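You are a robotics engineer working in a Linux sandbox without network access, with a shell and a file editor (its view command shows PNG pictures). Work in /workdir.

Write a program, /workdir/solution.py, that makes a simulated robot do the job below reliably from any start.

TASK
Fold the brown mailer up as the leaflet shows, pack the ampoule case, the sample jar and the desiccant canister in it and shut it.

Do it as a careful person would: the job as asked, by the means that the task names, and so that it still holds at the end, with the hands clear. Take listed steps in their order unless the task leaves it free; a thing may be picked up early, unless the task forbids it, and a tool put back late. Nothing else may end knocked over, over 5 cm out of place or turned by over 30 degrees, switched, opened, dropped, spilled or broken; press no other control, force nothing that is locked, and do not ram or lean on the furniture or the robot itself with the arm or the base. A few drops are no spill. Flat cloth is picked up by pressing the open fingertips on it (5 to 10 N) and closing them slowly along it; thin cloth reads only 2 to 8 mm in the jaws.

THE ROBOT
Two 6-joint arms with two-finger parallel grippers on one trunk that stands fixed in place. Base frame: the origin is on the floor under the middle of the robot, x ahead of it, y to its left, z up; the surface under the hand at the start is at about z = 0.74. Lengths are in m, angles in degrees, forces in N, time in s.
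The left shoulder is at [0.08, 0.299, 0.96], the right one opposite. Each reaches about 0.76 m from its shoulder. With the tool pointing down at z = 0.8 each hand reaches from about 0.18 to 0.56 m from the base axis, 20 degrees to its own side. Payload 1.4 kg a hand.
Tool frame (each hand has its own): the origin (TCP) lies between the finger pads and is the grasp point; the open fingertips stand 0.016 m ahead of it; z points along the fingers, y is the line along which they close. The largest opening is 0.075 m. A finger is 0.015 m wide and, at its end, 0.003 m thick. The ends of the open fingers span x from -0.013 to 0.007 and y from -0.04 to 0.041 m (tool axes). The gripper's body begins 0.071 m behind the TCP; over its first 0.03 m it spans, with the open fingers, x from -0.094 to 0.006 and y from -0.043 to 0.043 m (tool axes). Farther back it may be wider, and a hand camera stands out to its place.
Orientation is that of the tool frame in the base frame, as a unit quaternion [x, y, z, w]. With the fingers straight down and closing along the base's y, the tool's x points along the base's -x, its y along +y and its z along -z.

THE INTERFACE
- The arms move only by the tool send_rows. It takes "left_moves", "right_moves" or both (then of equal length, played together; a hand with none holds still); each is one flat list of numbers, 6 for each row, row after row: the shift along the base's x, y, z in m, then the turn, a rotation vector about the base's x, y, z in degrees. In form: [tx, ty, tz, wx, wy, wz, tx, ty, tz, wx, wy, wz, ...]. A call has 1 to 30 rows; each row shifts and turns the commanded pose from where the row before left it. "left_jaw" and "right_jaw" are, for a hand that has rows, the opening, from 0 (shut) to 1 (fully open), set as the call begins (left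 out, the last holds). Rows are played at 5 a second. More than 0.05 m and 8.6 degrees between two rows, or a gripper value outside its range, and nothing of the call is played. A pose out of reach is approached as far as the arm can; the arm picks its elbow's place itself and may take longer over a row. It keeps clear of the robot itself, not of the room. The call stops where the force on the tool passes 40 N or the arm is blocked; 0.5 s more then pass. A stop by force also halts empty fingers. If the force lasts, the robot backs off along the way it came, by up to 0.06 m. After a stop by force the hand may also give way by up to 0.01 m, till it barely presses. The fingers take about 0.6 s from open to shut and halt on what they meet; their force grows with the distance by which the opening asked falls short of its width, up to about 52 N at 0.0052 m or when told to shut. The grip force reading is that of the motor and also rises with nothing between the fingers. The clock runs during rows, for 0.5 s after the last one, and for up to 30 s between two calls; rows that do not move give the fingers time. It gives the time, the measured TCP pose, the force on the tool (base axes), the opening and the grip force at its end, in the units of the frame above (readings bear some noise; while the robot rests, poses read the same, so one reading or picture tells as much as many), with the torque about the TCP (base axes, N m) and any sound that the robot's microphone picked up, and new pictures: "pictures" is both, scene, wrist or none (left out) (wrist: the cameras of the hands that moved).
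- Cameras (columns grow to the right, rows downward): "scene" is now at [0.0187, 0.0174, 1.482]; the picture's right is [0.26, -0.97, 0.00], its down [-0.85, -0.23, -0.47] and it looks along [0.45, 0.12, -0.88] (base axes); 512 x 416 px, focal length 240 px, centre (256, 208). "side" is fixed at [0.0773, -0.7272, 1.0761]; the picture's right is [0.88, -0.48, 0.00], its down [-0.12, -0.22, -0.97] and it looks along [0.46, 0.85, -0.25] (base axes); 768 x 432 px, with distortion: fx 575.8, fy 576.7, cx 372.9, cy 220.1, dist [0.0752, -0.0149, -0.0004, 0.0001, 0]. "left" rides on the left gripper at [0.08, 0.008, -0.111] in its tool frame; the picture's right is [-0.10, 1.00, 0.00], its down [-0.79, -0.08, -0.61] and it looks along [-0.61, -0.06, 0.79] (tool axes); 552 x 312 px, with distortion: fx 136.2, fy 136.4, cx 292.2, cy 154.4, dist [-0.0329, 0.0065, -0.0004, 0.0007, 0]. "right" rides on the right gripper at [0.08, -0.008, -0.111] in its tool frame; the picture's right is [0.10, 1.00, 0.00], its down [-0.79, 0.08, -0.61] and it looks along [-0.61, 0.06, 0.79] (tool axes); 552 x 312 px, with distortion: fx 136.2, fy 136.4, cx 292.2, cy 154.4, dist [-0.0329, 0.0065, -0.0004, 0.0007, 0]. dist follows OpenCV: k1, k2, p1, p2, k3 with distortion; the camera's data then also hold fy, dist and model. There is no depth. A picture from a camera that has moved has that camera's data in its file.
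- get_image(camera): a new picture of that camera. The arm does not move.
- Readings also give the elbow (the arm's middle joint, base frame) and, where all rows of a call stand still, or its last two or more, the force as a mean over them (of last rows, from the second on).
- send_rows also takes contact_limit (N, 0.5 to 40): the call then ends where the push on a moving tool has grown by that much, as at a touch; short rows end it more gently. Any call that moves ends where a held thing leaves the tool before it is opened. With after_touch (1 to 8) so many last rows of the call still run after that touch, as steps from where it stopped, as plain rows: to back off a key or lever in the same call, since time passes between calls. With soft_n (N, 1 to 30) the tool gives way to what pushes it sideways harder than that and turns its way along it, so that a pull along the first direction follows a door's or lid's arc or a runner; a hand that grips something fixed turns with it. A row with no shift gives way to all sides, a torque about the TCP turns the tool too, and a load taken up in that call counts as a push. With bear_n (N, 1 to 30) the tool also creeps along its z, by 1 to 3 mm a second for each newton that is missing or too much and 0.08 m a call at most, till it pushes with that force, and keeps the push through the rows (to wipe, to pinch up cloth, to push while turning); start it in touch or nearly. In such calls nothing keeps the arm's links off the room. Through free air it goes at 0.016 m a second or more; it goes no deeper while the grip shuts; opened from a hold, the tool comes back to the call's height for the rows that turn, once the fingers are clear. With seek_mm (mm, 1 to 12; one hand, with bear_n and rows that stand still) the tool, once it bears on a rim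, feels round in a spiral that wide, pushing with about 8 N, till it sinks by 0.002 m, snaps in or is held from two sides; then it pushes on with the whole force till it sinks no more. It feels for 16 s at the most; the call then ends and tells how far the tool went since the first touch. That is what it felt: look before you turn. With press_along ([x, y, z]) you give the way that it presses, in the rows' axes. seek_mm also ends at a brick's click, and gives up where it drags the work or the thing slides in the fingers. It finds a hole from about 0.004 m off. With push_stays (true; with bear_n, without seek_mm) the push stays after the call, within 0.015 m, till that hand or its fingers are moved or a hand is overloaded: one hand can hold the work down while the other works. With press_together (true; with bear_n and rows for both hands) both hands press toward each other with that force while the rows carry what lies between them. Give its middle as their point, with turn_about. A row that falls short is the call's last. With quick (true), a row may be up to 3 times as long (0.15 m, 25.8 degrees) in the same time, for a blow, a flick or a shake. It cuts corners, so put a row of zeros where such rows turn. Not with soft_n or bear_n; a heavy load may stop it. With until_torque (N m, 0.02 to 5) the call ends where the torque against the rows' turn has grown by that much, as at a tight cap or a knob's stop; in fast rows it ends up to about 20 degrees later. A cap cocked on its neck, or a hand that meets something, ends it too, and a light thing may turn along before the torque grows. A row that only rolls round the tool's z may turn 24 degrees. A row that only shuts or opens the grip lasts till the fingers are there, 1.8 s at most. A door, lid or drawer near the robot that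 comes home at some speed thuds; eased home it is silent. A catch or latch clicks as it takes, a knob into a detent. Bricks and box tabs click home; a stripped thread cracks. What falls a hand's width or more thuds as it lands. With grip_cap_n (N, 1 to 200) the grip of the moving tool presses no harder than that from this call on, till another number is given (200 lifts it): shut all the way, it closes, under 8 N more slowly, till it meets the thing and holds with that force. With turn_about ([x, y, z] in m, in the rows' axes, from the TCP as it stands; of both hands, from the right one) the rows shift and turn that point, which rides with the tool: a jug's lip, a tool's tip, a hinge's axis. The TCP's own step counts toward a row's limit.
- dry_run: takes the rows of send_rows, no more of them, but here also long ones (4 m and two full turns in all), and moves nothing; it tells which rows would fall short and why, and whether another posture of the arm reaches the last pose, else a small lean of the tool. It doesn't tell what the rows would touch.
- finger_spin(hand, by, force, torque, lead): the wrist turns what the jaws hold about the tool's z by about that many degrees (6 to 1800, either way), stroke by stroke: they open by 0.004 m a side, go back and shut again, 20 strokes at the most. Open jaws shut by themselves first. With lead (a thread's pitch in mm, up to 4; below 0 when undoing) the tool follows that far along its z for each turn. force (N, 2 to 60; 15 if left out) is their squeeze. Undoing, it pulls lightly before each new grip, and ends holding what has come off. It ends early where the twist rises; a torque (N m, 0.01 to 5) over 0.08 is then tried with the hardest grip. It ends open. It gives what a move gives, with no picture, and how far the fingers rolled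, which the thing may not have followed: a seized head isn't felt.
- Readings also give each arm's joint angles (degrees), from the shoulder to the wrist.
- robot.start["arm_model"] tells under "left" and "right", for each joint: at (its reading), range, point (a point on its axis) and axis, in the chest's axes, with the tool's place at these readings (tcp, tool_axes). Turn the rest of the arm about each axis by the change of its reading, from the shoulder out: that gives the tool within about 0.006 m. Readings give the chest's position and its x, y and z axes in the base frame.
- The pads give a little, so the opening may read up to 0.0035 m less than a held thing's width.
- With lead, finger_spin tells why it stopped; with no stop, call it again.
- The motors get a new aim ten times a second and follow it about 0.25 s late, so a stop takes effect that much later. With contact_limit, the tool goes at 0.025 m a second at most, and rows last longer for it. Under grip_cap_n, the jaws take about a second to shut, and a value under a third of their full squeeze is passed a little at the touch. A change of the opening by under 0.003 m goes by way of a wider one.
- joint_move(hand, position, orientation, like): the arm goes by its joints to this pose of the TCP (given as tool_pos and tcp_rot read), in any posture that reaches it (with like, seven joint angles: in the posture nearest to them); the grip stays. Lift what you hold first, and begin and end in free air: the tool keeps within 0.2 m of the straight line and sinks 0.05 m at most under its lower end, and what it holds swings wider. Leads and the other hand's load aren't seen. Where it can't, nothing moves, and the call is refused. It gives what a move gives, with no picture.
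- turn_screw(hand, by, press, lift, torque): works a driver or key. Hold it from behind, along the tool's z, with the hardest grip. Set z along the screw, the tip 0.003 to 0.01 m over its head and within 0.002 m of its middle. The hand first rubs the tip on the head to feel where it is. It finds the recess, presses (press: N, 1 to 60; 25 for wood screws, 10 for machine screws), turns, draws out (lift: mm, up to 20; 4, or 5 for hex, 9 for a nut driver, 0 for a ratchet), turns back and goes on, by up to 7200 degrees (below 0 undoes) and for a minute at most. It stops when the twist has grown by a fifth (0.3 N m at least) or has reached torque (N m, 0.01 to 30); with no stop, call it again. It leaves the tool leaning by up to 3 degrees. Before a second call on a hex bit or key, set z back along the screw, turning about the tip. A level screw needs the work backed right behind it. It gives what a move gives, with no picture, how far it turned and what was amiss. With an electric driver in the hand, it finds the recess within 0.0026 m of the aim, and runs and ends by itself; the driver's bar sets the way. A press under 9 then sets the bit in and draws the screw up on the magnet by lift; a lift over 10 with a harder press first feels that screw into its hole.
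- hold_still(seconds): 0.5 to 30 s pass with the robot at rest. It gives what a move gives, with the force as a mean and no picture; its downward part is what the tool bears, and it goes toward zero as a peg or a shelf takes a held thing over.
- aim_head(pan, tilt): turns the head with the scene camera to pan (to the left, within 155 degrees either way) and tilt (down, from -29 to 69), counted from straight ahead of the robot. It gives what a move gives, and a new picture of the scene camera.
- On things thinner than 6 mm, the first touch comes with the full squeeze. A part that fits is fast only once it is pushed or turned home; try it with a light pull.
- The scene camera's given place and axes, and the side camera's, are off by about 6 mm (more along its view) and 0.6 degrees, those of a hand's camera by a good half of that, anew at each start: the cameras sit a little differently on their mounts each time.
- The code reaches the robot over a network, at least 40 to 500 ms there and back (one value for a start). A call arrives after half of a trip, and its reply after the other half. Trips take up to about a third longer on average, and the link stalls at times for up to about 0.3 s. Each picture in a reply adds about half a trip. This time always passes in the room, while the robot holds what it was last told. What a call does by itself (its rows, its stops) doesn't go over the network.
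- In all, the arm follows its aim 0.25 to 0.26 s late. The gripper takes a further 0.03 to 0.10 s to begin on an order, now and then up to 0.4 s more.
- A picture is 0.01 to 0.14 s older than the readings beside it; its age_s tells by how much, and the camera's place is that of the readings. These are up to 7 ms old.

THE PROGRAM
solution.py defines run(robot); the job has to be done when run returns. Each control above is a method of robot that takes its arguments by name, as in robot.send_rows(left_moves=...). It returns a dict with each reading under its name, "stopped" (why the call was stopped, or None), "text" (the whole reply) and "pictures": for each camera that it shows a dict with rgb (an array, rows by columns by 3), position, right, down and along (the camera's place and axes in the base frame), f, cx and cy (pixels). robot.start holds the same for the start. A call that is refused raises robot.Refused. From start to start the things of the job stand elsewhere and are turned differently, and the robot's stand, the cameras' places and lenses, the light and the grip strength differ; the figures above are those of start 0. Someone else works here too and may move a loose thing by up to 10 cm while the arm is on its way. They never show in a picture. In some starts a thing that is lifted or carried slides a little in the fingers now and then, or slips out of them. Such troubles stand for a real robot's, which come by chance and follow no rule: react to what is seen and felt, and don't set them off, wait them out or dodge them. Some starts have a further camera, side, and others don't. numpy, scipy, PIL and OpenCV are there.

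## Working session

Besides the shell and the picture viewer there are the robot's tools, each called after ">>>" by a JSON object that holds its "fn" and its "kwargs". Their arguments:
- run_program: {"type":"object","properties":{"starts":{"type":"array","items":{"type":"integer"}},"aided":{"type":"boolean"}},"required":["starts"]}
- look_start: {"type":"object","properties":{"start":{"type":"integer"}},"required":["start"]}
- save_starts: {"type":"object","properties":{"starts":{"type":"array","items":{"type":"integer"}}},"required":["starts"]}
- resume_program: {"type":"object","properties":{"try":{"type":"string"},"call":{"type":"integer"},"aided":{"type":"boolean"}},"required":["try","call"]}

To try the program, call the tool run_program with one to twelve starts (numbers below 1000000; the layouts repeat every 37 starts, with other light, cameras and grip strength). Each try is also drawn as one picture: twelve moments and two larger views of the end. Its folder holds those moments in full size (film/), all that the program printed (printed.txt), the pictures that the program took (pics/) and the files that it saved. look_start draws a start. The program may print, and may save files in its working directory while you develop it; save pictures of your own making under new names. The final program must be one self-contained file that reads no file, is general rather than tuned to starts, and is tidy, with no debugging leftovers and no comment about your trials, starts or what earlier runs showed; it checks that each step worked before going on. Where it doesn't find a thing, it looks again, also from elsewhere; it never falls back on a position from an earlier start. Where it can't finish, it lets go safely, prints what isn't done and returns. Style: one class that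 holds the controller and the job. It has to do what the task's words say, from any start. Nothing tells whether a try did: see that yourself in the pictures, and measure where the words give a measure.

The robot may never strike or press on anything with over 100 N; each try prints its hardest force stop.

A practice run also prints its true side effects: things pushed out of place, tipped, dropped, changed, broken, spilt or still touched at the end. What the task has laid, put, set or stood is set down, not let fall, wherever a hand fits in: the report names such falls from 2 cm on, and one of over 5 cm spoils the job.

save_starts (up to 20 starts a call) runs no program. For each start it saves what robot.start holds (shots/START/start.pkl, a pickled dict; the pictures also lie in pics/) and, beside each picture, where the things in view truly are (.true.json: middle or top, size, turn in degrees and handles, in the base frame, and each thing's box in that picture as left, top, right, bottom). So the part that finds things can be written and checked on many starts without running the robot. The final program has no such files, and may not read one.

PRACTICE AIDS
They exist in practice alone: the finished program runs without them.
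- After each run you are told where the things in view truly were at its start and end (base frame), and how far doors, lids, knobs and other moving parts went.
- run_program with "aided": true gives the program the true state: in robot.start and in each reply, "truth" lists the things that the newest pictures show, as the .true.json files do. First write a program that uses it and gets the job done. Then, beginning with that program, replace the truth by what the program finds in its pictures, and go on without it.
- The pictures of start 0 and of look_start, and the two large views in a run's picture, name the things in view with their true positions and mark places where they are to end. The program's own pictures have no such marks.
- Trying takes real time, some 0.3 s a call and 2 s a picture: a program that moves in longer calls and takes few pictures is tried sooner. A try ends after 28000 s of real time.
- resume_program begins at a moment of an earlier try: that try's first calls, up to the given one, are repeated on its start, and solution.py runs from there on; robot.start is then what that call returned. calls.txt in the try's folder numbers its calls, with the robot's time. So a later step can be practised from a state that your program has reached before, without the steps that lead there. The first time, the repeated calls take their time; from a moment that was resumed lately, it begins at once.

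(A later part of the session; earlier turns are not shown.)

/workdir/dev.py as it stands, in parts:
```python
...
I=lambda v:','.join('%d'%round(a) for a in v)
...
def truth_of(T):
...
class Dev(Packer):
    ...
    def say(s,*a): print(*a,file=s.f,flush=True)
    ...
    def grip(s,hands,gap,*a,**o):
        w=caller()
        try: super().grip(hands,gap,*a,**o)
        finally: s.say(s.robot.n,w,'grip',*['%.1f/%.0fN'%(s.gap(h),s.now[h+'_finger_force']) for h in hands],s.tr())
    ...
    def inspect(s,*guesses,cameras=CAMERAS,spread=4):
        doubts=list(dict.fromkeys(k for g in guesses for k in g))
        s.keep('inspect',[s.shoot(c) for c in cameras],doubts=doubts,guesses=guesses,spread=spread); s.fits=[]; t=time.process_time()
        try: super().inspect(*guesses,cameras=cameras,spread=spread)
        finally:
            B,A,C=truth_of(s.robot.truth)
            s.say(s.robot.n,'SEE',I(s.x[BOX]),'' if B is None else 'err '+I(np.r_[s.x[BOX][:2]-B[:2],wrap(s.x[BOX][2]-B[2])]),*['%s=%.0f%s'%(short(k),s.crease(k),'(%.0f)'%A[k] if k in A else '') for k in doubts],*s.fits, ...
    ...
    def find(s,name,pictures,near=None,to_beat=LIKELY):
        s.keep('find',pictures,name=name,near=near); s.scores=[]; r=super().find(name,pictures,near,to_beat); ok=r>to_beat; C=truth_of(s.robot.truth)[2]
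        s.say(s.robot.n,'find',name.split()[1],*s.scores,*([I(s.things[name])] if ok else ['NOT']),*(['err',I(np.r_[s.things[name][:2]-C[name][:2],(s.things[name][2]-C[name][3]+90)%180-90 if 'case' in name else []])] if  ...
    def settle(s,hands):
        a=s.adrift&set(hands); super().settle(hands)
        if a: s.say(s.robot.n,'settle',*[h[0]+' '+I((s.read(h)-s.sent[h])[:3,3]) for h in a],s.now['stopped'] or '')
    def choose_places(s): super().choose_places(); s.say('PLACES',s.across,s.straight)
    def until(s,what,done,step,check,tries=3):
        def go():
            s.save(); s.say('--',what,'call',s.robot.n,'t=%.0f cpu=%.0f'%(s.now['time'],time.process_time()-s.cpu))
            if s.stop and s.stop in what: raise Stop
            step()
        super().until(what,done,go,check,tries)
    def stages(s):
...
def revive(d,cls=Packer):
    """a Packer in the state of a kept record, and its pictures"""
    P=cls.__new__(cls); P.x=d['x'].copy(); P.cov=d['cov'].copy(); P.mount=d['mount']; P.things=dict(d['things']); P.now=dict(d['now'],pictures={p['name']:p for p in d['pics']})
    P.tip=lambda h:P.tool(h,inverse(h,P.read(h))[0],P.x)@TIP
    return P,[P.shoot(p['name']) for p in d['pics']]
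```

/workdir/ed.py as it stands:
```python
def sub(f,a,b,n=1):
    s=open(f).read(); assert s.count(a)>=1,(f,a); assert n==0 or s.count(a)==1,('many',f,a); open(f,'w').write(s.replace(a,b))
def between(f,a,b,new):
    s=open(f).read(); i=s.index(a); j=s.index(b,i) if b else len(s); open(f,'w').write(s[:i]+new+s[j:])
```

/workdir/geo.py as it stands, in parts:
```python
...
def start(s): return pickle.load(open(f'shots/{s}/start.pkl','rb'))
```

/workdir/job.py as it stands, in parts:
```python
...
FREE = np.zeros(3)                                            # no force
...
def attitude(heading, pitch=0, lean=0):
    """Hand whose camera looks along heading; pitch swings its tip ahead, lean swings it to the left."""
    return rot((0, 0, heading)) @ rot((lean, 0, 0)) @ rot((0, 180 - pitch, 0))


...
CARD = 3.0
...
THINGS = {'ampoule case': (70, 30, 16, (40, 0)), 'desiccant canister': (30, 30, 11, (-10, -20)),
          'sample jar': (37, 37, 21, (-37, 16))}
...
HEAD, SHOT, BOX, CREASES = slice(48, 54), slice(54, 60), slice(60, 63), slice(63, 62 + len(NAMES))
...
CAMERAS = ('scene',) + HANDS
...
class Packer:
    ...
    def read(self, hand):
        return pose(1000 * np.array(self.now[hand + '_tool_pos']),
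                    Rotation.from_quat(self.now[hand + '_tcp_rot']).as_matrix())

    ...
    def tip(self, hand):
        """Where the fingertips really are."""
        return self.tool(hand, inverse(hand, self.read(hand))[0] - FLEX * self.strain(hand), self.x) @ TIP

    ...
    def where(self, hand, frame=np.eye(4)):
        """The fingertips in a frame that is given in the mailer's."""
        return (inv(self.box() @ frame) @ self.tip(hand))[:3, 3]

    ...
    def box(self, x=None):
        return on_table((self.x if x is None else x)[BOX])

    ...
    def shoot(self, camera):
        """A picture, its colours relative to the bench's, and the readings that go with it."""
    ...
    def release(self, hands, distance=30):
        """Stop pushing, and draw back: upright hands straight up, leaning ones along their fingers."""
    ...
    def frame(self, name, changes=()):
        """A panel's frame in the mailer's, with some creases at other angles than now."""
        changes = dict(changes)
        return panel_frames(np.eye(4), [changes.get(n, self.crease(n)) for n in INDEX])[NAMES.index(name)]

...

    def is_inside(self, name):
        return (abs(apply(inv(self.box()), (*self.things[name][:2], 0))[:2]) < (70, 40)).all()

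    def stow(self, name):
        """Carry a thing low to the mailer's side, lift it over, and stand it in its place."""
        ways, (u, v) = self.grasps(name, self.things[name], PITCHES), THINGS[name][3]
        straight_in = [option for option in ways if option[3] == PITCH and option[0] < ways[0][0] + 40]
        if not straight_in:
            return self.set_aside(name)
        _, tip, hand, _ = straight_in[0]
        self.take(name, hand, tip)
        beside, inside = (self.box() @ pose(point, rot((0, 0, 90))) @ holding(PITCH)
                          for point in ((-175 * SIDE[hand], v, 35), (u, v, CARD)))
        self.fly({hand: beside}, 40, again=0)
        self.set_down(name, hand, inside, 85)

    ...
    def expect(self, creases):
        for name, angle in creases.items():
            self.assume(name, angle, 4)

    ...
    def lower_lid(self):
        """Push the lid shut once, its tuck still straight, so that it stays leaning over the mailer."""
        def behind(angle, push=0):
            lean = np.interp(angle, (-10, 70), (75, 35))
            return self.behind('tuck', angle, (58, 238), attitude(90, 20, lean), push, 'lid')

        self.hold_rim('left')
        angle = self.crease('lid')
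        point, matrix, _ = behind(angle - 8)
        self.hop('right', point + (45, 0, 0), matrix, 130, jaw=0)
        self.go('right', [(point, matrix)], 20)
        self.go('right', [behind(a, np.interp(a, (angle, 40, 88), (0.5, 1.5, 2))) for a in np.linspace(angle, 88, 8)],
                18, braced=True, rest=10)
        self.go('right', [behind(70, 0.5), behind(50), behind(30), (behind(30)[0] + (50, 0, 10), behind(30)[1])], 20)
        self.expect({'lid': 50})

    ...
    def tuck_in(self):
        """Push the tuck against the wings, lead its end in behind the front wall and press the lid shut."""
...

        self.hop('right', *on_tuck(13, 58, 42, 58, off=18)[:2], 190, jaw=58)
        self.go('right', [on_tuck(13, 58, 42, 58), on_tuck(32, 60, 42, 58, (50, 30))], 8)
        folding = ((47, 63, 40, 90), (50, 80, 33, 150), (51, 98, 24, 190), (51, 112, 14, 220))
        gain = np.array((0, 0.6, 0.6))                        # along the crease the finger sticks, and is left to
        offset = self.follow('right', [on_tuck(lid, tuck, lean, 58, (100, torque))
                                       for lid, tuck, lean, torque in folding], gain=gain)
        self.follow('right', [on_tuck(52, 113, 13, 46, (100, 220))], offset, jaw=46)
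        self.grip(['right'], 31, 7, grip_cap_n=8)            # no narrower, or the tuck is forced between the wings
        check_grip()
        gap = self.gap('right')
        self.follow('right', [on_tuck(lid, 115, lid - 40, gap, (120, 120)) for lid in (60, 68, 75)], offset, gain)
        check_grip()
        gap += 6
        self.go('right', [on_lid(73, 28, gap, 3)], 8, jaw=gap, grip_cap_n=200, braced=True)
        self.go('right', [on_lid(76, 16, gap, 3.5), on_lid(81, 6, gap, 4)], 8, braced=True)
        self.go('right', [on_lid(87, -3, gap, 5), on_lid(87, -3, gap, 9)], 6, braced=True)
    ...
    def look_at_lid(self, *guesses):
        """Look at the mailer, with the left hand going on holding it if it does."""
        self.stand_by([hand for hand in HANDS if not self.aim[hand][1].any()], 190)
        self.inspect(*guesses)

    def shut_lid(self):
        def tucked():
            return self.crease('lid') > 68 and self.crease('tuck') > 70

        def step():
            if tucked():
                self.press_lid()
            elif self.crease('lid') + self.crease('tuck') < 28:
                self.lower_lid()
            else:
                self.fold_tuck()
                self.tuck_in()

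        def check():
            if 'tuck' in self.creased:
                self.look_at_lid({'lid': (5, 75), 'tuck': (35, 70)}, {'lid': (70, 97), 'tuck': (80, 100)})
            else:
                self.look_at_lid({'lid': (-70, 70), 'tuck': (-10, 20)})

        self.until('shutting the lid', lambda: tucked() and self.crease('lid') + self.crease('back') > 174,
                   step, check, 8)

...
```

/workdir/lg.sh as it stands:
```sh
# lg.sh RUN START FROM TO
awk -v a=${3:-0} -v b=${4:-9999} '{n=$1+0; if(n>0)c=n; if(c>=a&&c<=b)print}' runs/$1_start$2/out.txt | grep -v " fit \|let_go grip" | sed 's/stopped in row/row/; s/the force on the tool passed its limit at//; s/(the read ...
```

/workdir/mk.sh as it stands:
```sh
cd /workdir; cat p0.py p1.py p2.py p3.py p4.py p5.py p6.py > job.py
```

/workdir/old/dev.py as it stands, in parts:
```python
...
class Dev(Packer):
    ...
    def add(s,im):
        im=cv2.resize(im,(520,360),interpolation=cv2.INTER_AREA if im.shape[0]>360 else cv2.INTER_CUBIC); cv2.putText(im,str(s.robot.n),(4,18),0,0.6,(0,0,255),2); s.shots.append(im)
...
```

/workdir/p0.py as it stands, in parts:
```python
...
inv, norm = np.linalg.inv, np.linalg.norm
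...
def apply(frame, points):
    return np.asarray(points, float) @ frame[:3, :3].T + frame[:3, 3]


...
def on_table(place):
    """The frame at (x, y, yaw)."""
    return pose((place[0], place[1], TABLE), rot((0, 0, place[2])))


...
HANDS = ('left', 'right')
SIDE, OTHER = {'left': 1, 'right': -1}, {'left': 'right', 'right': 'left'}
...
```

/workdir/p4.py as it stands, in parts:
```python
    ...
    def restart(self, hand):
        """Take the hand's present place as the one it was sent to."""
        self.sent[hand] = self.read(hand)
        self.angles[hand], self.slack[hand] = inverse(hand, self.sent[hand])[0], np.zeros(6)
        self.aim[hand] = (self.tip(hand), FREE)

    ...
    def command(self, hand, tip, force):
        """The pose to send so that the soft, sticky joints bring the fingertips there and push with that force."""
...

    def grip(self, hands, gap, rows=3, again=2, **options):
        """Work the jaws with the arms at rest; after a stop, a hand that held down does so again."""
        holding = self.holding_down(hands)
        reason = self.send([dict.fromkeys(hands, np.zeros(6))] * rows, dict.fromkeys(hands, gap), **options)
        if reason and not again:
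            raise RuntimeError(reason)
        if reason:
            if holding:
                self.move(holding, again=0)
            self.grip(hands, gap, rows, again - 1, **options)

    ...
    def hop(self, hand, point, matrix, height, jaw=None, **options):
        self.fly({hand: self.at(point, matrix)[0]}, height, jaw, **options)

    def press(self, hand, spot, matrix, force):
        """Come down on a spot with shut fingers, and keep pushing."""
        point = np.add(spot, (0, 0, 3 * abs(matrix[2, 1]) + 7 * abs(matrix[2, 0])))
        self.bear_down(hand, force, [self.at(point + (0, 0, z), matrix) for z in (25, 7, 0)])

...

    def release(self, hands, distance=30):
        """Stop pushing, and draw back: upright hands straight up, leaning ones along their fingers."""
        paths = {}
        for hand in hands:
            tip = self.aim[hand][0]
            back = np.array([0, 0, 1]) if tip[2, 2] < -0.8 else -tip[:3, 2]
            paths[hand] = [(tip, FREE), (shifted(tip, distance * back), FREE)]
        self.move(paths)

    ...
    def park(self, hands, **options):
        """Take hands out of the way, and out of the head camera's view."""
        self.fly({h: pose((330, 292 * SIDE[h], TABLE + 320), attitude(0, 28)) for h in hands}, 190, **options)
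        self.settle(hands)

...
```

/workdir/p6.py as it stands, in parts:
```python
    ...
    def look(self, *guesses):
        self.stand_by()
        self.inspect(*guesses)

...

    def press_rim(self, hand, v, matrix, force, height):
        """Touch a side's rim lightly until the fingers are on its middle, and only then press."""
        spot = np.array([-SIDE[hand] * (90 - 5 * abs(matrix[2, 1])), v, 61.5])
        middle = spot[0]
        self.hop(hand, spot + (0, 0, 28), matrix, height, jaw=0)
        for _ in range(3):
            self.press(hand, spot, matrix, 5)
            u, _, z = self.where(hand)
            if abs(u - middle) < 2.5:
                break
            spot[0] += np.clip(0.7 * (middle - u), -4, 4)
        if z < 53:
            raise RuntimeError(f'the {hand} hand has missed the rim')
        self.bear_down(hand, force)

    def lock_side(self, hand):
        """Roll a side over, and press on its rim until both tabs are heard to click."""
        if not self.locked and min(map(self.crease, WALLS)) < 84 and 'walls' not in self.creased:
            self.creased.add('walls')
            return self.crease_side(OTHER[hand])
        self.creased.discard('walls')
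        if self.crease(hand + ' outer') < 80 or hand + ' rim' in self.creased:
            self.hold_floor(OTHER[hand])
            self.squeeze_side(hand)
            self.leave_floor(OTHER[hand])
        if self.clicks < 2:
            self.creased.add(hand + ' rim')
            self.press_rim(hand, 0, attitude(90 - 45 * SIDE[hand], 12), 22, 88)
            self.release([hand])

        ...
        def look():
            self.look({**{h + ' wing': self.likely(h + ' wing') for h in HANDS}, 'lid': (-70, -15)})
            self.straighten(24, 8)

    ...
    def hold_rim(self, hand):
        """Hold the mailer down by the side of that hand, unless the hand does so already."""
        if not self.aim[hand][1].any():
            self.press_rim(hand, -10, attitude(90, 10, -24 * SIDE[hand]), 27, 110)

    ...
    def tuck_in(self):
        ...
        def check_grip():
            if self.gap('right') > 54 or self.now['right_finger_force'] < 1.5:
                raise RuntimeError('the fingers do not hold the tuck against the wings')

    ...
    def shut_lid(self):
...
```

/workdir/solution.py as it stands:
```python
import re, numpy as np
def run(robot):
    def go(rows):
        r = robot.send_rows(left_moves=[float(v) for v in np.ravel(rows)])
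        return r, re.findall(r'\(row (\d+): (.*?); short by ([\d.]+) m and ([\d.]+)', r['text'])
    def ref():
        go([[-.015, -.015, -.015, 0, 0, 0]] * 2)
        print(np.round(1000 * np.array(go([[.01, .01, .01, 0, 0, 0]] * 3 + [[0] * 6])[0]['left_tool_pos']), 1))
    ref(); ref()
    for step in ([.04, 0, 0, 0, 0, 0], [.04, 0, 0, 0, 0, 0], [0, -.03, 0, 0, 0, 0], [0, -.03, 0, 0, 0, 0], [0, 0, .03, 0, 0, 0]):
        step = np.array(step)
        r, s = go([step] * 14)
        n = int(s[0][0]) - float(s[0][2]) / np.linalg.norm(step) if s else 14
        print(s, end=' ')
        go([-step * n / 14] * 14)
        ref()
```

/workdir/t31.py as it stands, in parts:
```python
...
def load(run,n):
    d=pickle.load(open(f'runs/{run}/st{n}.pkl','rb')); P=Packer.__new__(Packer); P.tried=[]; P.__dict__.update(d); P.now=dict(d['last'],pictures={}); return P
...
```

```bash
cd /workdir; W=250 sh lg.sh 078 60 341 347;  grep -B3 -A2 "hold_rim/press R 139" runs/07[789]_start*/out.txt | cut -d- -f2- | cut -c1-250; grep -h "pinch_wing\|lower_lid\|fold_tuck\|tuck_in" runs/07[89]_start*/out.txt | grep -v "M=[^ ]*/0" | grep "M=" | sed 's/ jar=[^ ]*//; s/ can=[^ ]*//; s/ cas=[^ ]*//' | cut -c1-120 | head -20
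```

```text
341 pinch_wing/release R 91,-13,95 e1,-3,1 F0,1,-3 Rbe=90
342 SEE 457,-31,-88 err -3,6,0 Lwin=104(99) Rwin=58(56) lid=-53 s:380/410/412 l:150/179/387 r:250/257/397 2.0s 
-- the right wing call 342 t=963 cpu=85
344 hold_rim/press L -131,-56,0 e-41,-46,-63 F-1,-2,-10 
346 pinch_wing R 114,104,100 e-1,-1,1 F0,0,1 g48 
347 pinch_wing R 94,99,100 e-8,-4,-2 F0,0,1 g48 lid=-51 Rwin=61 M=455,-26,-86/0 cas=456,-64,12,4/0 jar=472,12,15,172/0 can=431,-18,11,-34/0
341 crease_wings L -121,63,142 e-1,-2,0 F0,0,0 g30 R 122,63,141 e2,-2,-2 F0,0,-1 g30 
342 SEE 434,87,-92 err 3,3,0 Lwin=54(56) Rwin=57(54) lid=-43 s l r 1.3s 
-- the left wing call 342 t=874 cpu=94
60,0 e50,-50,-64 F2,-2,-6 
!! Setback with the left wing: the right hand slipped off what it should press
345 let_go L -169,-14,125 e0,-4,-3 F0,0,2 g30 
359 pinch_wing L -62,107,105 e3,-4,2 F3,1,-1 g24 Lwin=143 lid=-52 M=439,60,-92/1
360 pinch_wing grip 9.3 Lwin=172 lid=-49 M=439,60,-92/2
384 pinch_wing L -64,100,111 e3,-4,3 F3,1,1 g24 front=89 Lwin=140 lid=-48 M=438,56,-90/1
385 pinch_wing grip 7.3 Lwin=172 lid=-43 M=438,55,-91/2
399 pinch_wing grip 11.8 lid=-40 Rwin=172 M=439,56,-90/1
323 pinch_wing L -64,104,105 e2,-4,-3 F3,1,1 g24 back=91 Lwin=144 lid=-54 M=439,50,-92/1
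324 pinch_wing grip 9.4 Lwin=172 lid=-51 M=439,51,-92/1
338 pinch_wing grip 9.5 lid=-49 Rwin=172 M=440,52,-92/1
343 pinch_wing L -74,103,103 e3,-3,0 F3,0,0 g48 Lwin=123 lid=-51 M=439,57,-89/2
345 pinch_wing L -60,107,102 e2,0,2 F3,0,-2 g24 Lwin=151 lid=-55 M=440,57,-90/1
360 pinch_wing grip 11.7 lid=-50 Rwin=172 M=441,59,-89/1
333 pinch_wing L -64,105,110 e0,1,4 F3,1,-1 g24 Lbe=89 Lwin=139 lid=-46 M=438,60,-88/1
334 pinch_wing grip 7.4 Lwin=172 lid=-41 M=438,60,-88/2
348 pinch_wing grip 11.3 lid=-39 Rwin=172 M=439,60,-88/1
343 pinch_wing L -63,102,108 e4,-5,2 F2,0,-1 g24 Lwin=142 lid=-50 Rbe=91 M=445,57,-92/1
344 pinch_wing grip 8.7 Lwin=172 lid=-46 M=446,57,-93/1
358 pinch_wing grip 10.7 lid=-45 Rwin=172 M=448,58,-92/1
360 pinch_wing L -66,103,110 e-1,0,0 F3,0,0 g24 Lwin=136 lid=-50 M=444,55,-93/1
361 pinch_wing grip 7.2 Lrim=85 Lwin=172 lid=-45 M=445,55,-94/1
400 fold_tuck R 28,62,164 e0,0,3 F1,-1,0 g2 back=85 lid=-11 Rwin=98 tuck=99 M=430,53,-89/1
```

```bash
cd /workdir; cat > e12.py <<'E'
from ed import *
between('p4.py',"    def press(self","    def release",'''    def press(self, hand, spot, matrix, force, along=0, heights=(25, 7, 0)):
        """Come down on a spot with shut fingers, and keep pushing: down, and along the mailer."""
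        point = np.add(spot, (0, 0, 3 * abs(matrix[2, 1]) + 7 * abs(matrix[2, 0])))
        self.go(hand, [(point + (0, 0, z), matrix) for z in heights] + [(point, matrix, (along, 0, -force))], 25, jaw=0)
        if norm(self.where(hand) - point) > 25:
            raise RuntimeError(f'the {hand} hand slipped off what it should press')

''')
between('p6.py',"    def press_rim(self","    def lock_side",'''    def press_rim(self, hand, v, matrix, force, inward):
        """Touch a rim lightly until the fingers are on its middle; then press, a little inward lest the mailer tip."""
        middle = -SIDE[hand] * (89.5 - 4 * abs(matrix[2, 1]))
        spot = np.array([middle, v, 61.5])
        self.hop(hand, spot + (0, 0, 28), matrix, 100, jaw=0)
        self.press(hand, spot, matrix, 4)
        for _ in range(2):
            miss = middle - self.where(hand)[0]
            if abs(miss) > 2.5:
                spot[0] += np.clip(0.7 * miss, -4, 4)
                self.press(hand, spot, matrix, 4)
        if self.where(hand)[2] < 54:
            raise RuntimeError(f'the {hand} hand has missed the rim')
        self.press(hand, spot, matrix, force, SIDE[hand] * inward, ())

''')
sub('p6.py',"27, 110)","27, 3)")
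sub('p6.py',"22, 88)","22, 1.2)")
sub('p6.py',"_force'] < 1.5","_force'] < 1")
sub('dev.py',"    def until(s,what,done,step,check,tries=3):","    def until(s,what,done,step,check,*a,**k):")
sub('dev.py',"super().until(what,done,go,check,tries)","super().until(what,done,go,check,*a,**k)")
E
python e12.py && sh mk.sh && awk 'length>120' p?.py; sed -n 322,350p runs/080_start116/calls.txt | tr '\n' ';'; grep "== stage\|^-- shut" runs/081_start116/out.txt
cat > exp.py <<'E'
from dev import *
class Exp(Dev):
    only=None
class Lid(Dev):
    def work(s):
        s.adrift=set(HANDS); s.settle(HANDS); s.look({'lid':(-70,-15)}); s.shut_lid(); s.park(HANDS)
RESUME=[('runs/081_start116/st331.pkl',Lid)]
E
cp old/stub.py solution.py
```

```text
322 703.1 s send_rows;323 705.1 s send_rows;324 708.9 s send_rows;325 712.8 s send_rows;326 715.2 s send_rows;327 719.8 s send_rows;328 721.0 s send_rows;329 727.6 s send_rows;330 728.6 s send_rows;331 731.6 s send_rows;332 735.3 s send_rows;333 735.4 s get_image;334 739.6 s send_rows;335 741.1 s send_rows;336 742.6 s send_rows;337 746.1 s send_rows;338 758.6 s hold_still;339 760.6 s send_rows;340 761.8 s send_rows;341 763.2 s send_rows;342 764.2 s send_rows;343 766.4 s send_rows;344 768.8 s send_rows;345 770.5 s send_rows;346 771.7 s send_rows;347 772.9 s send_rows;348 773.9 s send_rows;349 775.2 s send_rows;350 779.2 s send_rows;== stage 0 call 0 t=0
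== stage 1 call 6 t=17
== stage 2 call 18 t=45
== stage 3 call 37 t=90
== stage 4 call 83 t=208
== stage 5 call 91 t=229
== stage 6 call 235 t=530
== stage 7 call 283 t=621
== stage 8 call 322 t=708
-- shutting the lid call 322 t=708 cpu=20
-- shutting the lid call 331 t=734 cpu=21
```

```bash
cd /workdir; sed -i 's/st331/st322/' exp.py
```

```text
(no output)
```

>>> {"fn": "resume_program", "kwargs": {"try": "080_start116", "call": 325, "aided": true}}

```text
start 116: the program ran to its end; ended at 819 s after 42 calls; force stops 0; side effects: none; picture: runs/085_start116/film.png
truly, at the start (base frame, m): brown mailer middle [0.474, 0.123, 0.741], turned -97.0 degrees; ampoule case middle [0.564, -0.133, 0.749], turned 84.0 degrees; brown mailer inside top [0.477, 0.123, 0.743], turned -97.0 degrees; sample jar middle [0.513, 0.412, 0.752], turned 25.0 degrees; desiccant canister middle [0.652, 0.406, 0.748], turned 19.0 degrees; brown mailer left front ear middle [0.407, 0.246, 0.741], turned to -0.0 degrees (shut 90.0, open 0.0); brown mailer right front ear middle [0.378, 0.021, 0.741], turned to -0.0 degrees (shut 90.0, open 0.0); brown mailer front wall middle [0.391, 0.134, 0.741], turned to 0.0 degrees (shut 90.0, open 0.0); brown mailer right inner wall middle [0.45, -0.062, 0.741], turned to 0.0 degrees (shut 90.0, open 0.0); brown mailer right wall top middle [0.454, -0.03, 0.741], turned to 0.0 degrees (shut 90.0, open 0.0); brown mailer right outer wall middle [0.458, 0.002, 0.741], turned to -0.0 degrees (shut 90.0, open 0.0); brown mailer left outer wall middle [0.489, 0.245, 0.741], turned to -0.0 degrees (shut 90.0, open 0.0); brown mailer left wall top middle [0.493, 0.277, 0.741], turned to 0.0 degrees (shut 90.0, open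 0.0); brown mailer left inner wall middle [0.497, 0.308, 0.741], turned to 0.0 degrees (shut 90.0, open 0.0); brown mailer right back ear middle [0.54, 0.0, 0.741], turned to 0.0 degrees (shut 90.0, open 0.0); brown mailer left back ear middle [0.569, 0.225, 0.741], turned to 0.0 degrees (shut 90.0, open 0.0)
truly, at the end (base frame, m): brown mailer middle [0.442, 0.055, 0.741], turned -89.0 degrees; ampoule case middle [0.437, 0.016, 0.752], turned 1.0 degrees; brown mailer inside top [0.446, 0.055, 0.743], turned -89.0 degrees; sample jar middle [0.462, 0.092, 0.755], turned 14.0 degrees; desiccant canister middle [0.421, 0.063, 0.751], turned 12.0 degrees; brown mailer left wall top middle [0.44, 0.145, 0.799], turned to 92.9 degrees (shut 90.0, open 0.0); brown mailer left front ear middle [0.41, 0.145, 0.769], turned to 90.0 degrees (shut 90.0, open 0.0); brown mailer left outer wall middle [0.44, 0.149, 0.771], turned to 89.5 degrees (shut 90.0, open 0.0); brown mailer left inner wall middle [0.44, 0.141, 0.771], turned to 86.4 degrees (shut 90.0, open 0.0); brown mailer left lid wing middle [0.447, 0.134, 0.776], turned to 98.1 degrees (shut 90.0, open 0.0); brown mailer left back ear middle [0.473, 0.145, 0.771], turned to 89.8 degrees (shut 90.0, open 0.0); brown mailer lid middle [0.448, 0.055, 0.797], turned to 97.3 degrees (shut 90.0, open 0.0); brown mailer front wall middle [0.388, 0.054, 0.77], turned to 90.3 degrees (shut 90.0, open 0.0); brown mailer tuck flap middle [0.393, 0.054, 0.769], turned to 81.6 degrees (shut 90.0, open 0.0); brown mailer right wall top middle [0.443, -0.035, 0.799], turned to 92.8 degrees (shut 90.0, open 0.0); brown mailer right front ear middle [0.413, -0.036, 0.769], turned to 89.5 degrees (shut 90.0, open 0.0)
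truly, parts that move: brown mailer left front ear turns from 90 (shut) to 0 (open) degrees: -0 at the start, -76.1 to 166.6 on the way, 90 at the end; brown mailer right front ear turns from 90 (shut) to 0 (open) degrees: -0 at the start, -76.1 to 154.8 on the way, 89.5 at the end; brown mailer front wall turns from 90 (shut) to 0 (open) degrees: 0 at the start, 0 to 160.3 on the way, 90.3 at the end; brown mailer right inner wall turns from 90 (shut) to 0 (open) degrees: 0 at the start, 0 to 109.1 on the way, 86.5 at the end; brown mailer right wall top turns from 90 (shut) to 0 (open) degrees: 0 at the start, 0 to 99.5 on the way, 92.8 at the end; brown mailer right outer wall turns from 90 (shut) to 0 (open) degrees: -0 at the start, -0.4 to 90.5 on the way, 89.5 at the end; brown mailer left outer wall turns from 90 (shut) to 0 (open) degrees: -0 at the start, -0 to 90.5 on the way, 89.5 at the end; brown mailer left wall top turns from 90 (shut) to 0 (open) degrees: 0 at the start, 0 to 99.4 on the way, 92.9 at the end
```

```bash
cd /workdir; cat > l.sh <<'E'
W=${W:-150} sh lg.sh "$@" | sed 's/ jar=[^ ]*//; s/ can=[^ ]*//; s/ cas=[^ ]*//'
E
sh l.sh 085 116
```

```text
RESYNC left -8,-79,-39
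324 settle r 0,0,0 l 0,0,0 
325 work/stand_by L -171,-2,128 e0,-3,-2 F0,0,0 R 171,-3,130 e1,-2,0 F0,0,0 g75 back=89 front=91 Lfe=90 Linn=98 Lout=90 Lrim=81 Lwin=98 Rbe=90 Rfe=90 
325 SEE 440,57,-90 err 0,-1,0 lid=-46 s l r 0.4s 
-- shutting the lid call 325 t=718 cpu=0
326 press_rim/fly L -91,-11,90 e-3,-1,0 F1,0,0 front=90 Lbe=90
327 press_rim/press L -91,-12,62 e-3,-2,-2 F1,0,-4 
328 press_rim/press L -88,-12,62 e-2,-2,-2 F0,0,-4
329 press_rim/press L -87,-14,60 e-1,-4,-4 F3,-1,-26 Linn=86 Lrim=94
330 lower_lid/fly R 104,169,117 e1,-1,0 F0,1,1 lid=-47 tuck=-1 M=440,57,-90/0
331 lower_lid R 58,170,116 e0,1,-1 F0,0,0
333 lower_lid R 60,-71,68 e2,-1,-4 F1,-1,0 tuck=1
334 lower_lid R 109,2,181 e1,-1,-3 F1,-1,0 lid=51
336 SEE 438,57,-90 err -2,0,0 lid=54(51) tuck=-4(1) s l r 0.4s 
-- shutting the lid call 336 t=746 cpu=1
337 fold_tuck/fly R 27,-84,175 e-1,-2,0 F-2,3,-2 g50
338 fold_tuck R 26,-48,143 e-2,0,0 F1,-1,1 g50 
339 fold_tuck/pinch grip 2.1/52N lid=52 tuck=-3
340 fold_tuck R 26,60,162 e-2,-2,1 F1,0,0 g2 back=85 lid=-11 tuck=99 M=441,56,-90/0
342 fold_tuck R 25,0,167 e-3,-2,-2 F2,-2,2 g2 lid=22 tuck=56 M=441,56,-89/0
343 fold_tuck/pinch grip 1.7/52N tuck=55
344 fold_tuck grip 49.8/0N lid=14
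345 fold_tuck R 28,-43,182 e0,1,0 F0,0,1 g50 
346 tuck_in/fly R 9,46,214 e1,0,-3 F1,-1,1 g58
347 tuck_in R 8,2,176 e0,1,-2 F0,-1,0 g58 lid=33 tuck=58
348 tuck_in R 10,-19,148 e2,3,-3 F1,0,-1 g57 lid=48 tuck=63
349 tuck_in R 12,-17,130 e4,4,-4 F1,1,-1 g58 lid=52 tuck=76
350 tuck_in R 12,-11,114 e4,1,-7 F0,3,-1 g58 lid=56 tuck=91
351 tuck_in R 12,-4,105 e4,-2,-7 F1,4,-2 g58 tuck=103
352 tuck_in R 12,-6,105 e4,-1,-5 F0,5,-3 g46 lid=55 tuck=109
353 tuck_in grip 34.9/12N lid=53 tuck=116 M=441,55,-89/0
354 tuck_in R 12,-12,96 e4,3,-1 F0,2,-2 g34 lid=61
355 tuck_in R 12,-17,85 e4,3,1 F-1,3,-2 g34 lid=69 M=442,55,-89/0
356 tuck_in R 13,-20,75 e5,4,3 F-1,3,-2 g34 lid=75
357 tuck_in R 12,-27,70 e4,-7,-9 F0,-1,-2 g41 lid=81 tuck=95
358 tuck_in R 10,-30,68 e2,-4,-10 F1,-2,-1 g41 lid=89 tuck=89
359 tuck_in R 10,-35,61 e2,-7,-13 F2,-2,-3 g41 lid=97 tuck=82
361 leave_lid/release R 10,-30,145 e2,-3,1 F0,0,1 g41
362 leave_lid/release L -85,-11,95 e1,-3,1 F-1,0,-1 Lrim=93
363 SEE 442,54,-90 err 0,-1,-1 lid=97 tuck=89 s l r 0.5s 
END call 364 t=819 cpu=2 
```

```bash
cd /workdir; cat > exp.py <<'E'
from dev import *
import inspect as insp, textwrap
class Exp(Dev):
    only=None
src=textwrap.dedent(insp.getsource(Packer.tuck_in))
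i=src.index("    self.hop('right'"); j=src.index("    self.grip(['right'], 31")
exec(src[:i]+"    gain=np.array((0,.6,.6)); offset=FREE\n"+src[j:])
class Lid(Dev):
    def work(s):
        s.robot.get_image(camera='scene'); B,A,C=truth_of(s.robot.truth); s.x[BOX]=B[:3]; s.expect({'back':83,'lid':53,'tuck':110}); s.creased.add('tuck')
        s.restart('right'); s.aim['right']=(s.tip('right'),s.box()[:3,:3]@(0,5,-3)); s.sent['right']=s.command('right',*s.aim['right'])
        tuck_in(s); s.look_at_lid({'lid': (5, 75), 'tuck': (35, 70)}, {'lid': (70, 97), 'tuck': (80, 100)}); s.park(HANDS)
RESUME=[('runs/081_start116/st331.pkl',Lid)]
E
python -c "import exp"
```

```text
(no output)
```

>>> {"fn": "resume_program", "kwargs": {"try": "080_start116", "call": 349, "aided": true}}

```text
start 116: the program ran to its end; ended at 817 s after 22 calls; force stops 0; side effects: none; picture: runs/086_start116/film.png
truly, at the start (base frame, m): brown mailer middle [0.474, 0.123, 0.741], turned -97.0 degrees; ampoule case middle [0.564, -0.133, 0.749], turned 84.0 degrees; brown mailer inside top [0.477, 0.123, 0.743], turned -97.0 degrees; sample jar middle [0.513, 0.412, 0.752], turned 25.0 degrees; desiccant canister middle [0.652, 0.406, 0.748], turned 19.0 degrees; brown mailer left front ear middle [0.407, 0.246, 0.741], turned to -0.0 degrees (shut 90.0, open 0.0); brown mailer right front ear middle [0.378, 0.021, 0.741], turned to -0.0 degrees (shut 90.0, open 0.0); brown mailer front wall middle [0.391, 0.134, 0.741], turned to 0.0 degrees (shut 90.0, open 0.0); brown mailer right inner wall middle [0.45, -0.062, 0.741], turned to 0.0 degrees (shut 90.0, open 0.0); brown mailer right wall top middle [0.454, -0.03, 0.741], turned to 0.0 degrees (shut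 90.0, open 0.0); brown mailer right outer wall middle [0.458, 0.002, 0.741], turned to -0.0 degrees (shut 90.0, open 0.0); brown mailer left outer wall middle [0.489, 0.245, 0.741], turned to -0.0 degrees (shut 90.0, open 0.0); brown mailer left wall top middle [0.493, 0.277, 0.741], turned to 0.0 degrees (shut 90.0, open 0.0); brown mailer left inner wall middle [0.497, 0.308, 0.741], turned to 0.0 degrees (shut 90.0, open 0.0); brown mailer right back ear middle [0.54, 0.0, 0.741], turned to 0.0 degrees (shut 90.0, open 0.0); brown mailer left back ear middle [0.569, 0.225, 0.741], turned to 0.0 degrees (shut 90.0, open 0.0)
truly, at the end (base frame, m): brown mailer middle [0.444, 0.057, 0.741], turned -89.0 degrees; desiccant canister middle [0.423, 0.065, 0.751], turned 12.0 degrees; brown mailer left wall top middle [0.443, 0.147, 0.799], turned to 93.1 degrees (shut 90.0, open 0.0); brown mailer left outer wall middle [0.443, 0.151, 0.771], turned to 89.5 degrees (shut 90.0, open 0.0); brown mailer left inner wall middle [0.443, 0.144, 0.771], turned to 86.2 degrees (shut 90.0, open 0.0); brown mailer lid middle [0.451, 0.057, 0.797], turned to 97.3 degrees (shut 90.0, open 0.0); brown mailer front wall middle [0.391, 0.056, 0.77], turned to 90.3 degrees (shut 90.0, open 0.0); brown mailer tuck flap middle [0.396, 0.056, 0.769], turned to 81.6 degrees (shut 90.0, open 0.0); brown mailer right wall top middle [0.446, -0.033, 0.799], turned to 92.7 degrees (shut 90.0, open 0.0); brown mailer right outer wall middle [0.446, -0.036, 0.771], turned to 89.5 degrees (shut 90.0, open 0.0); brown mailer back wall middle [0.501, 0.058, 0.771], turned to 85.2 degrees (shut 90.0, open 0.0); hose plug middle [0.495, -0.495, 0.747], turned -180.0 degrees; brown mailer right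 inner wall middle [0.446, -0.029, 0.771], turned to 86.6 degrees (shut 90.0, open 0.0); brown mailer right lid wing middle [0.453, -0.022, 0.776], turned to 96.4 degrees (shut 90.0, open 0.0); hose plug middle [0.54, -0.455, 0.747], turned -180.0 degrees; hose plug middle [0.45, -0.54, 0.747], turned -180.0 degrees
truly, parts that move: brown mailer left front ear turns from 90 (shut) to 0 (open) degrees: -0 at the start, -0 to -0 on the way, -0 at the end; brown mailer right front ear turns from 90 (shut) to 0 (open) degrees: -0 at the start, -0 to -0 on the way, -0 at the end; brown mailer front wall turns from 90 (shut) to 0 (open) degrees: 0 at the start, 0 to 90.3 on the way, 90.3 at the end; brown mailer right inner wall turns from 90 (shut) to 0 (open) degrees: 0 at the start, 0 to 86.6 on the way, 86.6 at the end; brown mailer right wall top turns from 90 (shut) to 0 (open) degrees: 0 at the start, 0 to 92.7 on the way, 92.7 at the end; brown mailer right outer wall turns from 90 (shut) to 0 (open) degrees: -0 at the start, -0 to 89.5 on the way, 89.5 at the end; brown mailer left outer wall turns from 90 (shut) to 0 (open) degrees: -0 at the start, -0 to 90.5 on the way, 89.5 at the end; brown mailer left wall top turns from 90 (shut) to 0 (open) degrees: 0 at the start, 0 to 94.3 on the way, 93.1 at the end
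```

```bash
cd /workdir; W=260 sh l.sh 086 116
```

```text
RESYNC left 0,-3,0
RESYNC right -8,154,-84
333 STOP tuck_in row 2 (right hand): the held thing left the tool
334 tuck_in L -84,-12,61 e2,2,0 F-1,-1,-28 back=85 front=90 Linn=88 Lout=90 Lrim=93 Lwin=96 lid=52 Rinn=87 Rrim=93 Rwin=96 tuck=124 M=443,57,-89/0
335 STOP tuck_in row 2 (right hand): the held thing left the tool
336 tuck_in L -83,-12,61 e4,2,-1 F-1,-1,-28 Linn=86 Lrim=94 M=444,57,-89/0
337 tuck_in grip 31.1/3N 
337 tuck_in grip 31.1/3N 
337 tuck_in grip 31.1/3N 
338 tuck_in R 10,-11,96 e2,6,6 F-1,3,-3 g31 lid=61
339 tuck_in R 10,-16,83 e2,8,7 F-2,3,-3 g31 lid=71 Rout=90
340 tuck_in R 11,-19,72 e3,10,8 F-1,2,-3 g31 lid=78
341 tuck_in R 10,-28,70 e2,-10,-10 F1,-1,-1 g37 lid=82 tuck=94
342 tuck_in R 10,-30,66 e2,-6,-12 F2,-2,-1 g37 lid=91 tuck=88
343 tuck_in R 11,-32,61 e3,-6,-13 F2,-2,-5 g37 lid=97 tuck=82
345 leave_lid/release R 8,-27,143 e0,-1,-1 F0,0,1 g37
346 leave_lid/release L -91,-23,78 e-5,-9,-13 F-1,0,5 Lrim=93
347 look_at_lid/stand_by L -178,-3,178 e-6,-6,-12 F1,-4,12 R 172,-1,195 e2,2,5 F-1,0,-2 g37 
349 settle r 0,0,0 l 0,0,0 
352 SEE 444,57,-89 err 0,0,0 lid=99(97) tuck=77(82) s l r 0.5s 
END call 353 t=817 cpu=1 
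```

```bash
cd /workdir; sed -i 's/def grip(self, hands, gap, rows=3, again=2/def grip(self, hands, gap, rows=3, again=3/' p4.py; sh mk.sh; cat p3.py; cat > t39.py <<'E'
from dev import *
import glob
for f in sorted(glob.glob('runs/07[89]_start*/data.pkl')):
    D=[d for d in pickle.load(open(f,'rb')) if d['kind']=='inspect' and 'left wing' in d['doubts']]
    if not D: continue
    d=D[-1]; P,pics=revive(d)
    try: P.inspect(*d['guesses'])
    except Exception as e: print('insp',e)
    out=[]
    for n in THINGS:
        r=P.find(n,pics,apply(P.box(),(*THINGS[n][3],0))*(1,1,0)+(0,0,P.x[BOX][2]+90))
        est=apply(inv(P.box()),(*P.things[n][:2],0))[:2]
        tr=apply(inv(on_table(d['B'])),(*d['C'][n][:2],0))[:2] if n in d['C'] else (0,0)
        out.append('%.2f %s (%s)'%(r,I(est),I(tr)))
    print(f[5:16],*out,sep=' | ')
E
OMP_NUM_THREADS=1 python t39.py
```

```text
    # ------------------------------------------------------------ finding the things and the free bench

    def spot(self, picture, name, grid):
        """The best match for a thing on a grid: its score and its (x, y, yaw)."""
        length, width, height, _ = THINGS[name]
        tone, size = self.from_above(picture, grid, height), grid[1, 0, 0] - grid[0, 0, 0]
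        seen = np.isfinite(tone[..., 0]).astype(np.float32)
        red, yellow, light = np.moveaxis(np.nan_to_num(tone), -1, 0)
        blue, orange = ramp(-yellow, 0.25, 0.45), ramp(yellow, 0.42, 0.65) * ramp(red, 0.35, 0.5)
        glare = ramp(red, 0.2, 0.3) * ramp(light, -0.15, 0) * cv2.dilate(orange, np.ones((int(50 / size),) * 2))
        colour = {'ampoule case': np.maximum(blue, ramp(red - 1.5 * yellow, 0.08, 0.2) * ramp(light, -1.0, -0.7)),
                  'desiccant canister': 1.2 * np.maximum(orange, glare),
                  'sample jar': ramp(-light, 0.45, 0.8) * (1 - ramp(red, 0.2, 0.27) * ramp(yellow, 0.03, 0.1))}[name]
        bench, card = (abs(red) < 0.1) & (abs(yellow) < 0.13), (red > 0.17) & (yellow > 0.08)
        ground = (bench | card) * (1 - colour).clip(0)
        offsets, best = cells((0, 0), (54, 54), size), (-np.inf, None, None)

        def mean(values, kernel):
            kernel = (kernel / kernel.sum()).astype(np.float32)
            return cv2.filter2D(values, -1, kernel, borderType=cv2.BORDER_CONSTANT)

        for yaw in range(0, 180, 12) if length > width else [0]:
            along, across = np.moveaxis(abs(offsets @ rot((0, 0, yaw))[:2, :2]), -1, 0)
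            out = (np.maximum(along - length / 2, across - width / 2) if length > width
                   else np.hypot(along, across) - width / 2)
            inside, ring = out < 0, (out > 5) & (out < 14)
            score = (mean(colour, inside) / (0.2 + 0.8 * mean(seen, inside))
                     - (mean(seen * (1 - ground) + 0.5 * colour, ring) + 0.02) / (mean(seen, ring) + 0.02))
            if length > width:
                score -= 0.5 * (1 - ramp(mean(blue, out < 3), 0.01, 0.05))
            peak = np.unravel_index(score.argmax(), score.shape)
            best = max(best, (score[peak], peak, yaw))
        score, peak, yaw = best
        along, across = np.moveaxis((grid - grid[peak]) @ rot((0, 0, yaw))[:2, :2], -1, 0)
        window = (abs(along) < length / 2 + 5) & (abs(across) < width / 2 + 6)
        if seen[window].mean() < 0.97 or score < 0.3:
            return score - 0.1, np.r_[grid[peak], yaw]
        weights = colour[window] + 1e-9
        (xx, xy), (_, yy) = np.cov(grid[window].T, aweights=weights)
        return score, np.r_[np.average(grid[window], 0, weights), atand(2 * xy, xx - yy) / 2]

    def find(self, name, pictures, near=None, to_beat=LIKELY):
        """Look for a thing all over the bench or near a place; note where it is if its score beats the given one."""
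        grid = cells((460, 60), (340, 540), 3) if near is None else cells(near[:2], (150, 150), 1.5)
        score, place = max((self.spot(picture, name, grid) for picture in pictures), key=lambda found: found[0])
        if score > to_beat:
            self.things[name] = place
        return max(score, to_beat)

    def map_bench(self, pictures):
        """Chart how far each spot is from anything in the way, and how far inside the bench's near edge."""
        grid = cells(*BENCH)
        tones = np.array([self.from_above(picture, grid) for picture in pictures])
        red, yellow, light = np.moveaxis(tones, -1, 0)
        seen, green = np.isfinite(red), (abs(red) < 0.09) & (abs(yellow) < 0.11) & (light > -0.7)
        green = np.where(seen[0], green[0], green.any(0))
        green = cv2.morphologyEx(green.astype(np.uint8), cv2.MORPH_OPEN, np.ones((4, 4), np.uint8))
        _, labels, sizes, _ = cv2.connectedComponentsWithStats(green)
        green = np.isin(labels, 1 + np.flatnonzero(sizes[1:, 4] > 0.15 * sizes[1:, 4].max()))
        hull = cv2.approxPolyDP(cv2.convexHull(grid[green].astype(np.float32)), 12, True)[:, 0].astype(float)
        footing, beyond = np.full(green.shape, np.inf), np.zeros(green.shape, bool)
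        for a, b in zip(hull, np.roll(hull, -1, 0)):
            inward = (b - a)[::-1] * (-1, 1) / norm(b - a)
            if a @ inward > 0:
                footing = np.minimum(footing, (grid - a) @ inward)
            else:
                beyond |= (grid - a) @ inward < 0
        taken = seen.any(0) & ~green & (footing > 32)
        view = self.view(pictures[0], grid)
        blank = self.paint(view, panel_frames(self.box(), self.x[CREASES])) > 0
        taken &= cv2.dilate(blank.astype(np.uint8), np.ones((9, 9), np.uint8)) == 0
        for name, place in self.things.items():
            taken &= norm(grid - place[:2], axis=2) > THINGS[name][0] / 2 + 26
        taken = cv2.morphologyEx((taken | beyond).astype(np.uint8), cv2.MORPH_OPEN, np.ones((3, 3), np.uint8))
        self.room, self.footing = signed_distance(taken), np.minimum(footing, 1000)

    @staticmethod
    def charted(chart, points):
        """A chart's values at these points."""
        middle, half, size = BENCH
        cell = (np.asarray(points)[..., :2] - middle + half) / size
        return map_coordinates(chart, np.moveaxis(cell, -1, 0), order=1, mode='nearest')
```

```bash
cd /workdir; ls runs/079_start62 runs/081_start116 | tr '\n' ' '; ls runs/*/data.pkl | tail -5; df -h /workdir | tail -1; du -sh runs
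```

```text
runs/079_start62: calls.txt film.png log.pkl out.txt printed.txt solution.py st0.pkl st111.pkl st119.pkl st145.pkl st17.pkl st170.pkl st192.pkl st214.pkl st245.pkl st272.pkl st284.pkl st29.pkl st296.pkl st309.pkl st320.pkl st334.pkl st348.pkl st357.pkl st38.pkl st385.pkl st46.pkl st52.pkl st6.pkl st65.pkl st91.pkl  runs/081_start116: calls.txt data.pkl film film.png log.pkl out.txt pics printed.txt solution.py st0.pkl st117.pkl st143.pkl st165.pkl st18.pkl st187.pkl st209.pkl st235.pkl st247.pkl st258.pkl st26.pkl st270.pkl st283.pkl st294.pkl st308.pkl st32.pkl st322.pkl st331.pkl st359.pkl st37.pkl st47.pkl st6.pkl st63.pkl st83.pkl st91.pkl runs/081_start116/data.pkl
runs/081_start120/data.pkl
runs/081_start123/data.pkl
runs/085_start116/data.pkl
runs/086_start116/data.pkl
/dev/vda        252G  4.9G   77G   6% /
3.3G	runs
```

```bash
cd /workdir; ls runs/*/data.pkl | tr '\n' ' '; sed -i "s/07\[89\]_start/0[78]*_start/; s/d=D\[-1\]; P,pics=revive(d)/d=D[-1]; P,pics=revive(d); P.robot=None/" t39.py; OMP_NUM_THREADS=1 python t39.py
```

```text
runs/015_start36/data.pkl runs/017_start36/data.pkl runs/018_start36/data.pkl runs/019_start21/data.pkl runs/019_start36/data.pkl runs/020_start36/data.pkl runs/021_start36/data.pkl runs/022_start36/data.pkl runs/023_start36/data.pkl runs/024_start36/data.pkl runs/025_start36/data.pkl runs/026_start36/data.pkl runs/027_start36/data.pkl runs/028_start36/data.pkl runs/029_start36/data.pkl runs/030_start36/data.pkl runs/031_start36/data.pkl runs/032_start36/data.pkl runs/033_start36/data.pkl runs/034_start36/data.pkl runs/035_start36/data.pkl runs/036_start36/data.pkl runs/037_start36/data.pkl runs/038_start36/data.pkl runs/039_start36/data.pkl runs/040_start36/data.pkl runs/041_start36/data.pkl runs/042_start36/data.pkl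 runs/043_start36/data.pkl runs/044_start36/data.pkl runs/045_start36/data.pkl runs/046_start36/data.pkl runs/047_start36/data.pkl runs/048_start36/data.pkl runs/049_start36/data.pkl runs/050_start36/data.pkl runs/051_start36/data.pkl runs/052_start36/data.pkl runs/053_start36/data.pkl runs/054_start36/data.pkl runs/055_start36/data.pkl runs/056_start36/data.pkl runs/057_start36/data.pkl runs/058_start36/data.pkl runs/059_start36/data.pkl runs/060_start36/data.pkl runs/061_start12/data.pkl runs/061_start13/data.pkl runs/061_start16/data.pkl runs/061_start2/data.pkl runs/061_start21/data.pkl runs/061_start23/data.pkl runs/061_start32/data.pkl runs/061_start6/data.pkl runs/062_start0/data.pkl runs/062_start12/data.pkl runs/062_start16/data.pkl runs/062_start6/data.pkl runs/063_start0/data.pkl runs/063_start23/data.pkl runs/063_start32/data.pkl runs/063_start6/data.pkl runs/064_start12/data.pkl runs/064_start16/data.pkl runs/064_start23/data.pkl runs/064_start32/data.pkl runs/065_start23/data.pkl runs/066_start12/data.pkl runs/066_start16/data.pkl runs/066_start32/data.pkl runs/067_start32/data.pkl runs/068_start12/data.pkl runs/069_start0/data.pkl runs/070_start12/data.pkl runs/071_start0/data.pkl runs/072_start0/data.pkl runs/073_start0/data.pkl runs/074_start32/data.pkl runs/075_start0/data.pkl runs/076_start0/data.pkl runs/077_start38/data.pkl runs/077_start42/data.pkl runs/081_start116/data.pkl runs/081_start120/data.pkl runs/081_start123/data.pkl runs/085_start116/data.pkl runs/086_start116/data.pkl 071_start0/ | 0.93 120,-13 (119,-12) | 0.73 46,-39 (47,-37) | 0.74 18,10 (19,8)
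072_start0/ | 0.92 120,-4 (120,-4) | 0.73 47,-37 (50,-37) | 0.72 18,3 (18,5)
insp 'Packer' object has no attribute 'locked'
073_start0/ | 0.78 185,-49 (105,0) | 0.72 99,-54 (40,-33) | 0.71 93,-7 (6,1)
075_start0/ | 0.93 110,-15 (112,-14) | 0.68 47,-36 (47,-36) | 0.84 26,8 (18,10)
076_start0/ | 0.92 111,-13 (112,-13) | 0.58 46,-34 (46,-35) | 0.84 26,7 (17,8)
081_start11 | 0.79 43,-2 (36,1) | 0.68 -13,-21 (-13,-22) | 0.81 -40,21 (-39,15)
081_start12 | 0.73 46,-1 (41,-2) | 0.99 -10,-21 (-11,-22) | 0.78 -37,30 (-36,25)
```

```bash
cd /workdir; cat > e13.py <<'E'
from ed import *
between('p5.py',"    def is_inside(self","    def stow(",'''    def in_mailer(self, name):
        """Where a thing is in the mailer's frame."""
        return apply(inv(self.box()), (*self.things[name][:2], 0))[:2]

    def is_inside(self, name):
        return (abs(self.in_mailer(name)) < (78, 46)).all()

''')
s=open('p5.py').read().rstrip('\n')+'''

    def draw_along(self, name, goal):
        """Draw a packed thing by its top along the mailer."""
        (u, v), top, matrix = self.in_mailer(name), CARD + THINGS[name][2] + 2, attitude(90, 15)
        hand, v = 'left' if u < 0 else 'right', np.clip(v, -30, 24)
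        self.hop(hand, (u, v, 80), matrix, 100, jaw=0)
        self.press(hand, (u, v, top), matrix, 5)
        self.press(hand, (goal, v, top), matrix, 5, 2 * np.sign(goal - u), ())
        self.release([hand], 70)

    def clear_sides(self):
        """See that no packed thing has slid to a side, where a wing would come down on it."""
        def look_for(name):
            self.find(name, [self.shoot(camera) for camera in CAMERAS], self.things[name])
            if not self.is_inside(name):
                self.things[name] = packed[name]

        packed = dict(self.things)
        for name in THINGS:
            look_for(name)
            self.until(f'the place of the {name}', lambda: abs(self.in_mailer(name)[0]) < 55,
                       lambda: self.draw_along(name, 40 * np.sign(self.in_mailer(name)[0])),
                       lambda: (self.look(), look_for(name)), enough=lambda: self.is_inside(name))

'''
open('p5.py','w').write(s)
sub('p6.py',"""        self.until('shutting the lid',""","""        self.clear_sides()
        self.until('shutting the lid',""")
E
tail -c 60 p5.py | od -c | tail -3; head -2 p6.py; python e13.py && sh mk.sh && awk 'length>120' p?.py; grep -n -B3 -A2 "the front and back walls$" job.py
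cat > exp.py <<'E'
from dev import *
class Exp(Dev):
    def clear_sides(s):
        if int(s.robot.start['left_tool_pos'][0]*1e4)%3==0:
            s.say('-- TEST push out')
            for n,u in(('sample jar',-64),('ampoule case',66)):
                s.find(n,[s.shoot(c) for c in CAMERAS],s.things[n]); s.draw_along(n,u); s.look()
        super().clear_sides()
RESUME=[]
E
cp old/stub.py solution.py
```

```text
0000040   e   )   ,       7   )  \n                                   s
0000060   e   l   f   .   l   o   o   k   (   )  \n  \n
0000074
    # ------------------------------------------------------------ the front and back walls
    # For these the mailer lies across: the right hand works from the lid's side, the left from the front wall's.
1388-                       lambda: self.draw_along(name, 40 * np.sign(self.in_mailer(name)[0])),
1389-                       lambda: (self.look(), look_for(name)), enough=lambda: self.is_inside(name))
1390-
1391:    # ------------------------------------------------------------ the front and back walls
1392-    # For these the mailer lies across: the right hand works from the lid's side, the left from the front wall's.
1393-
```

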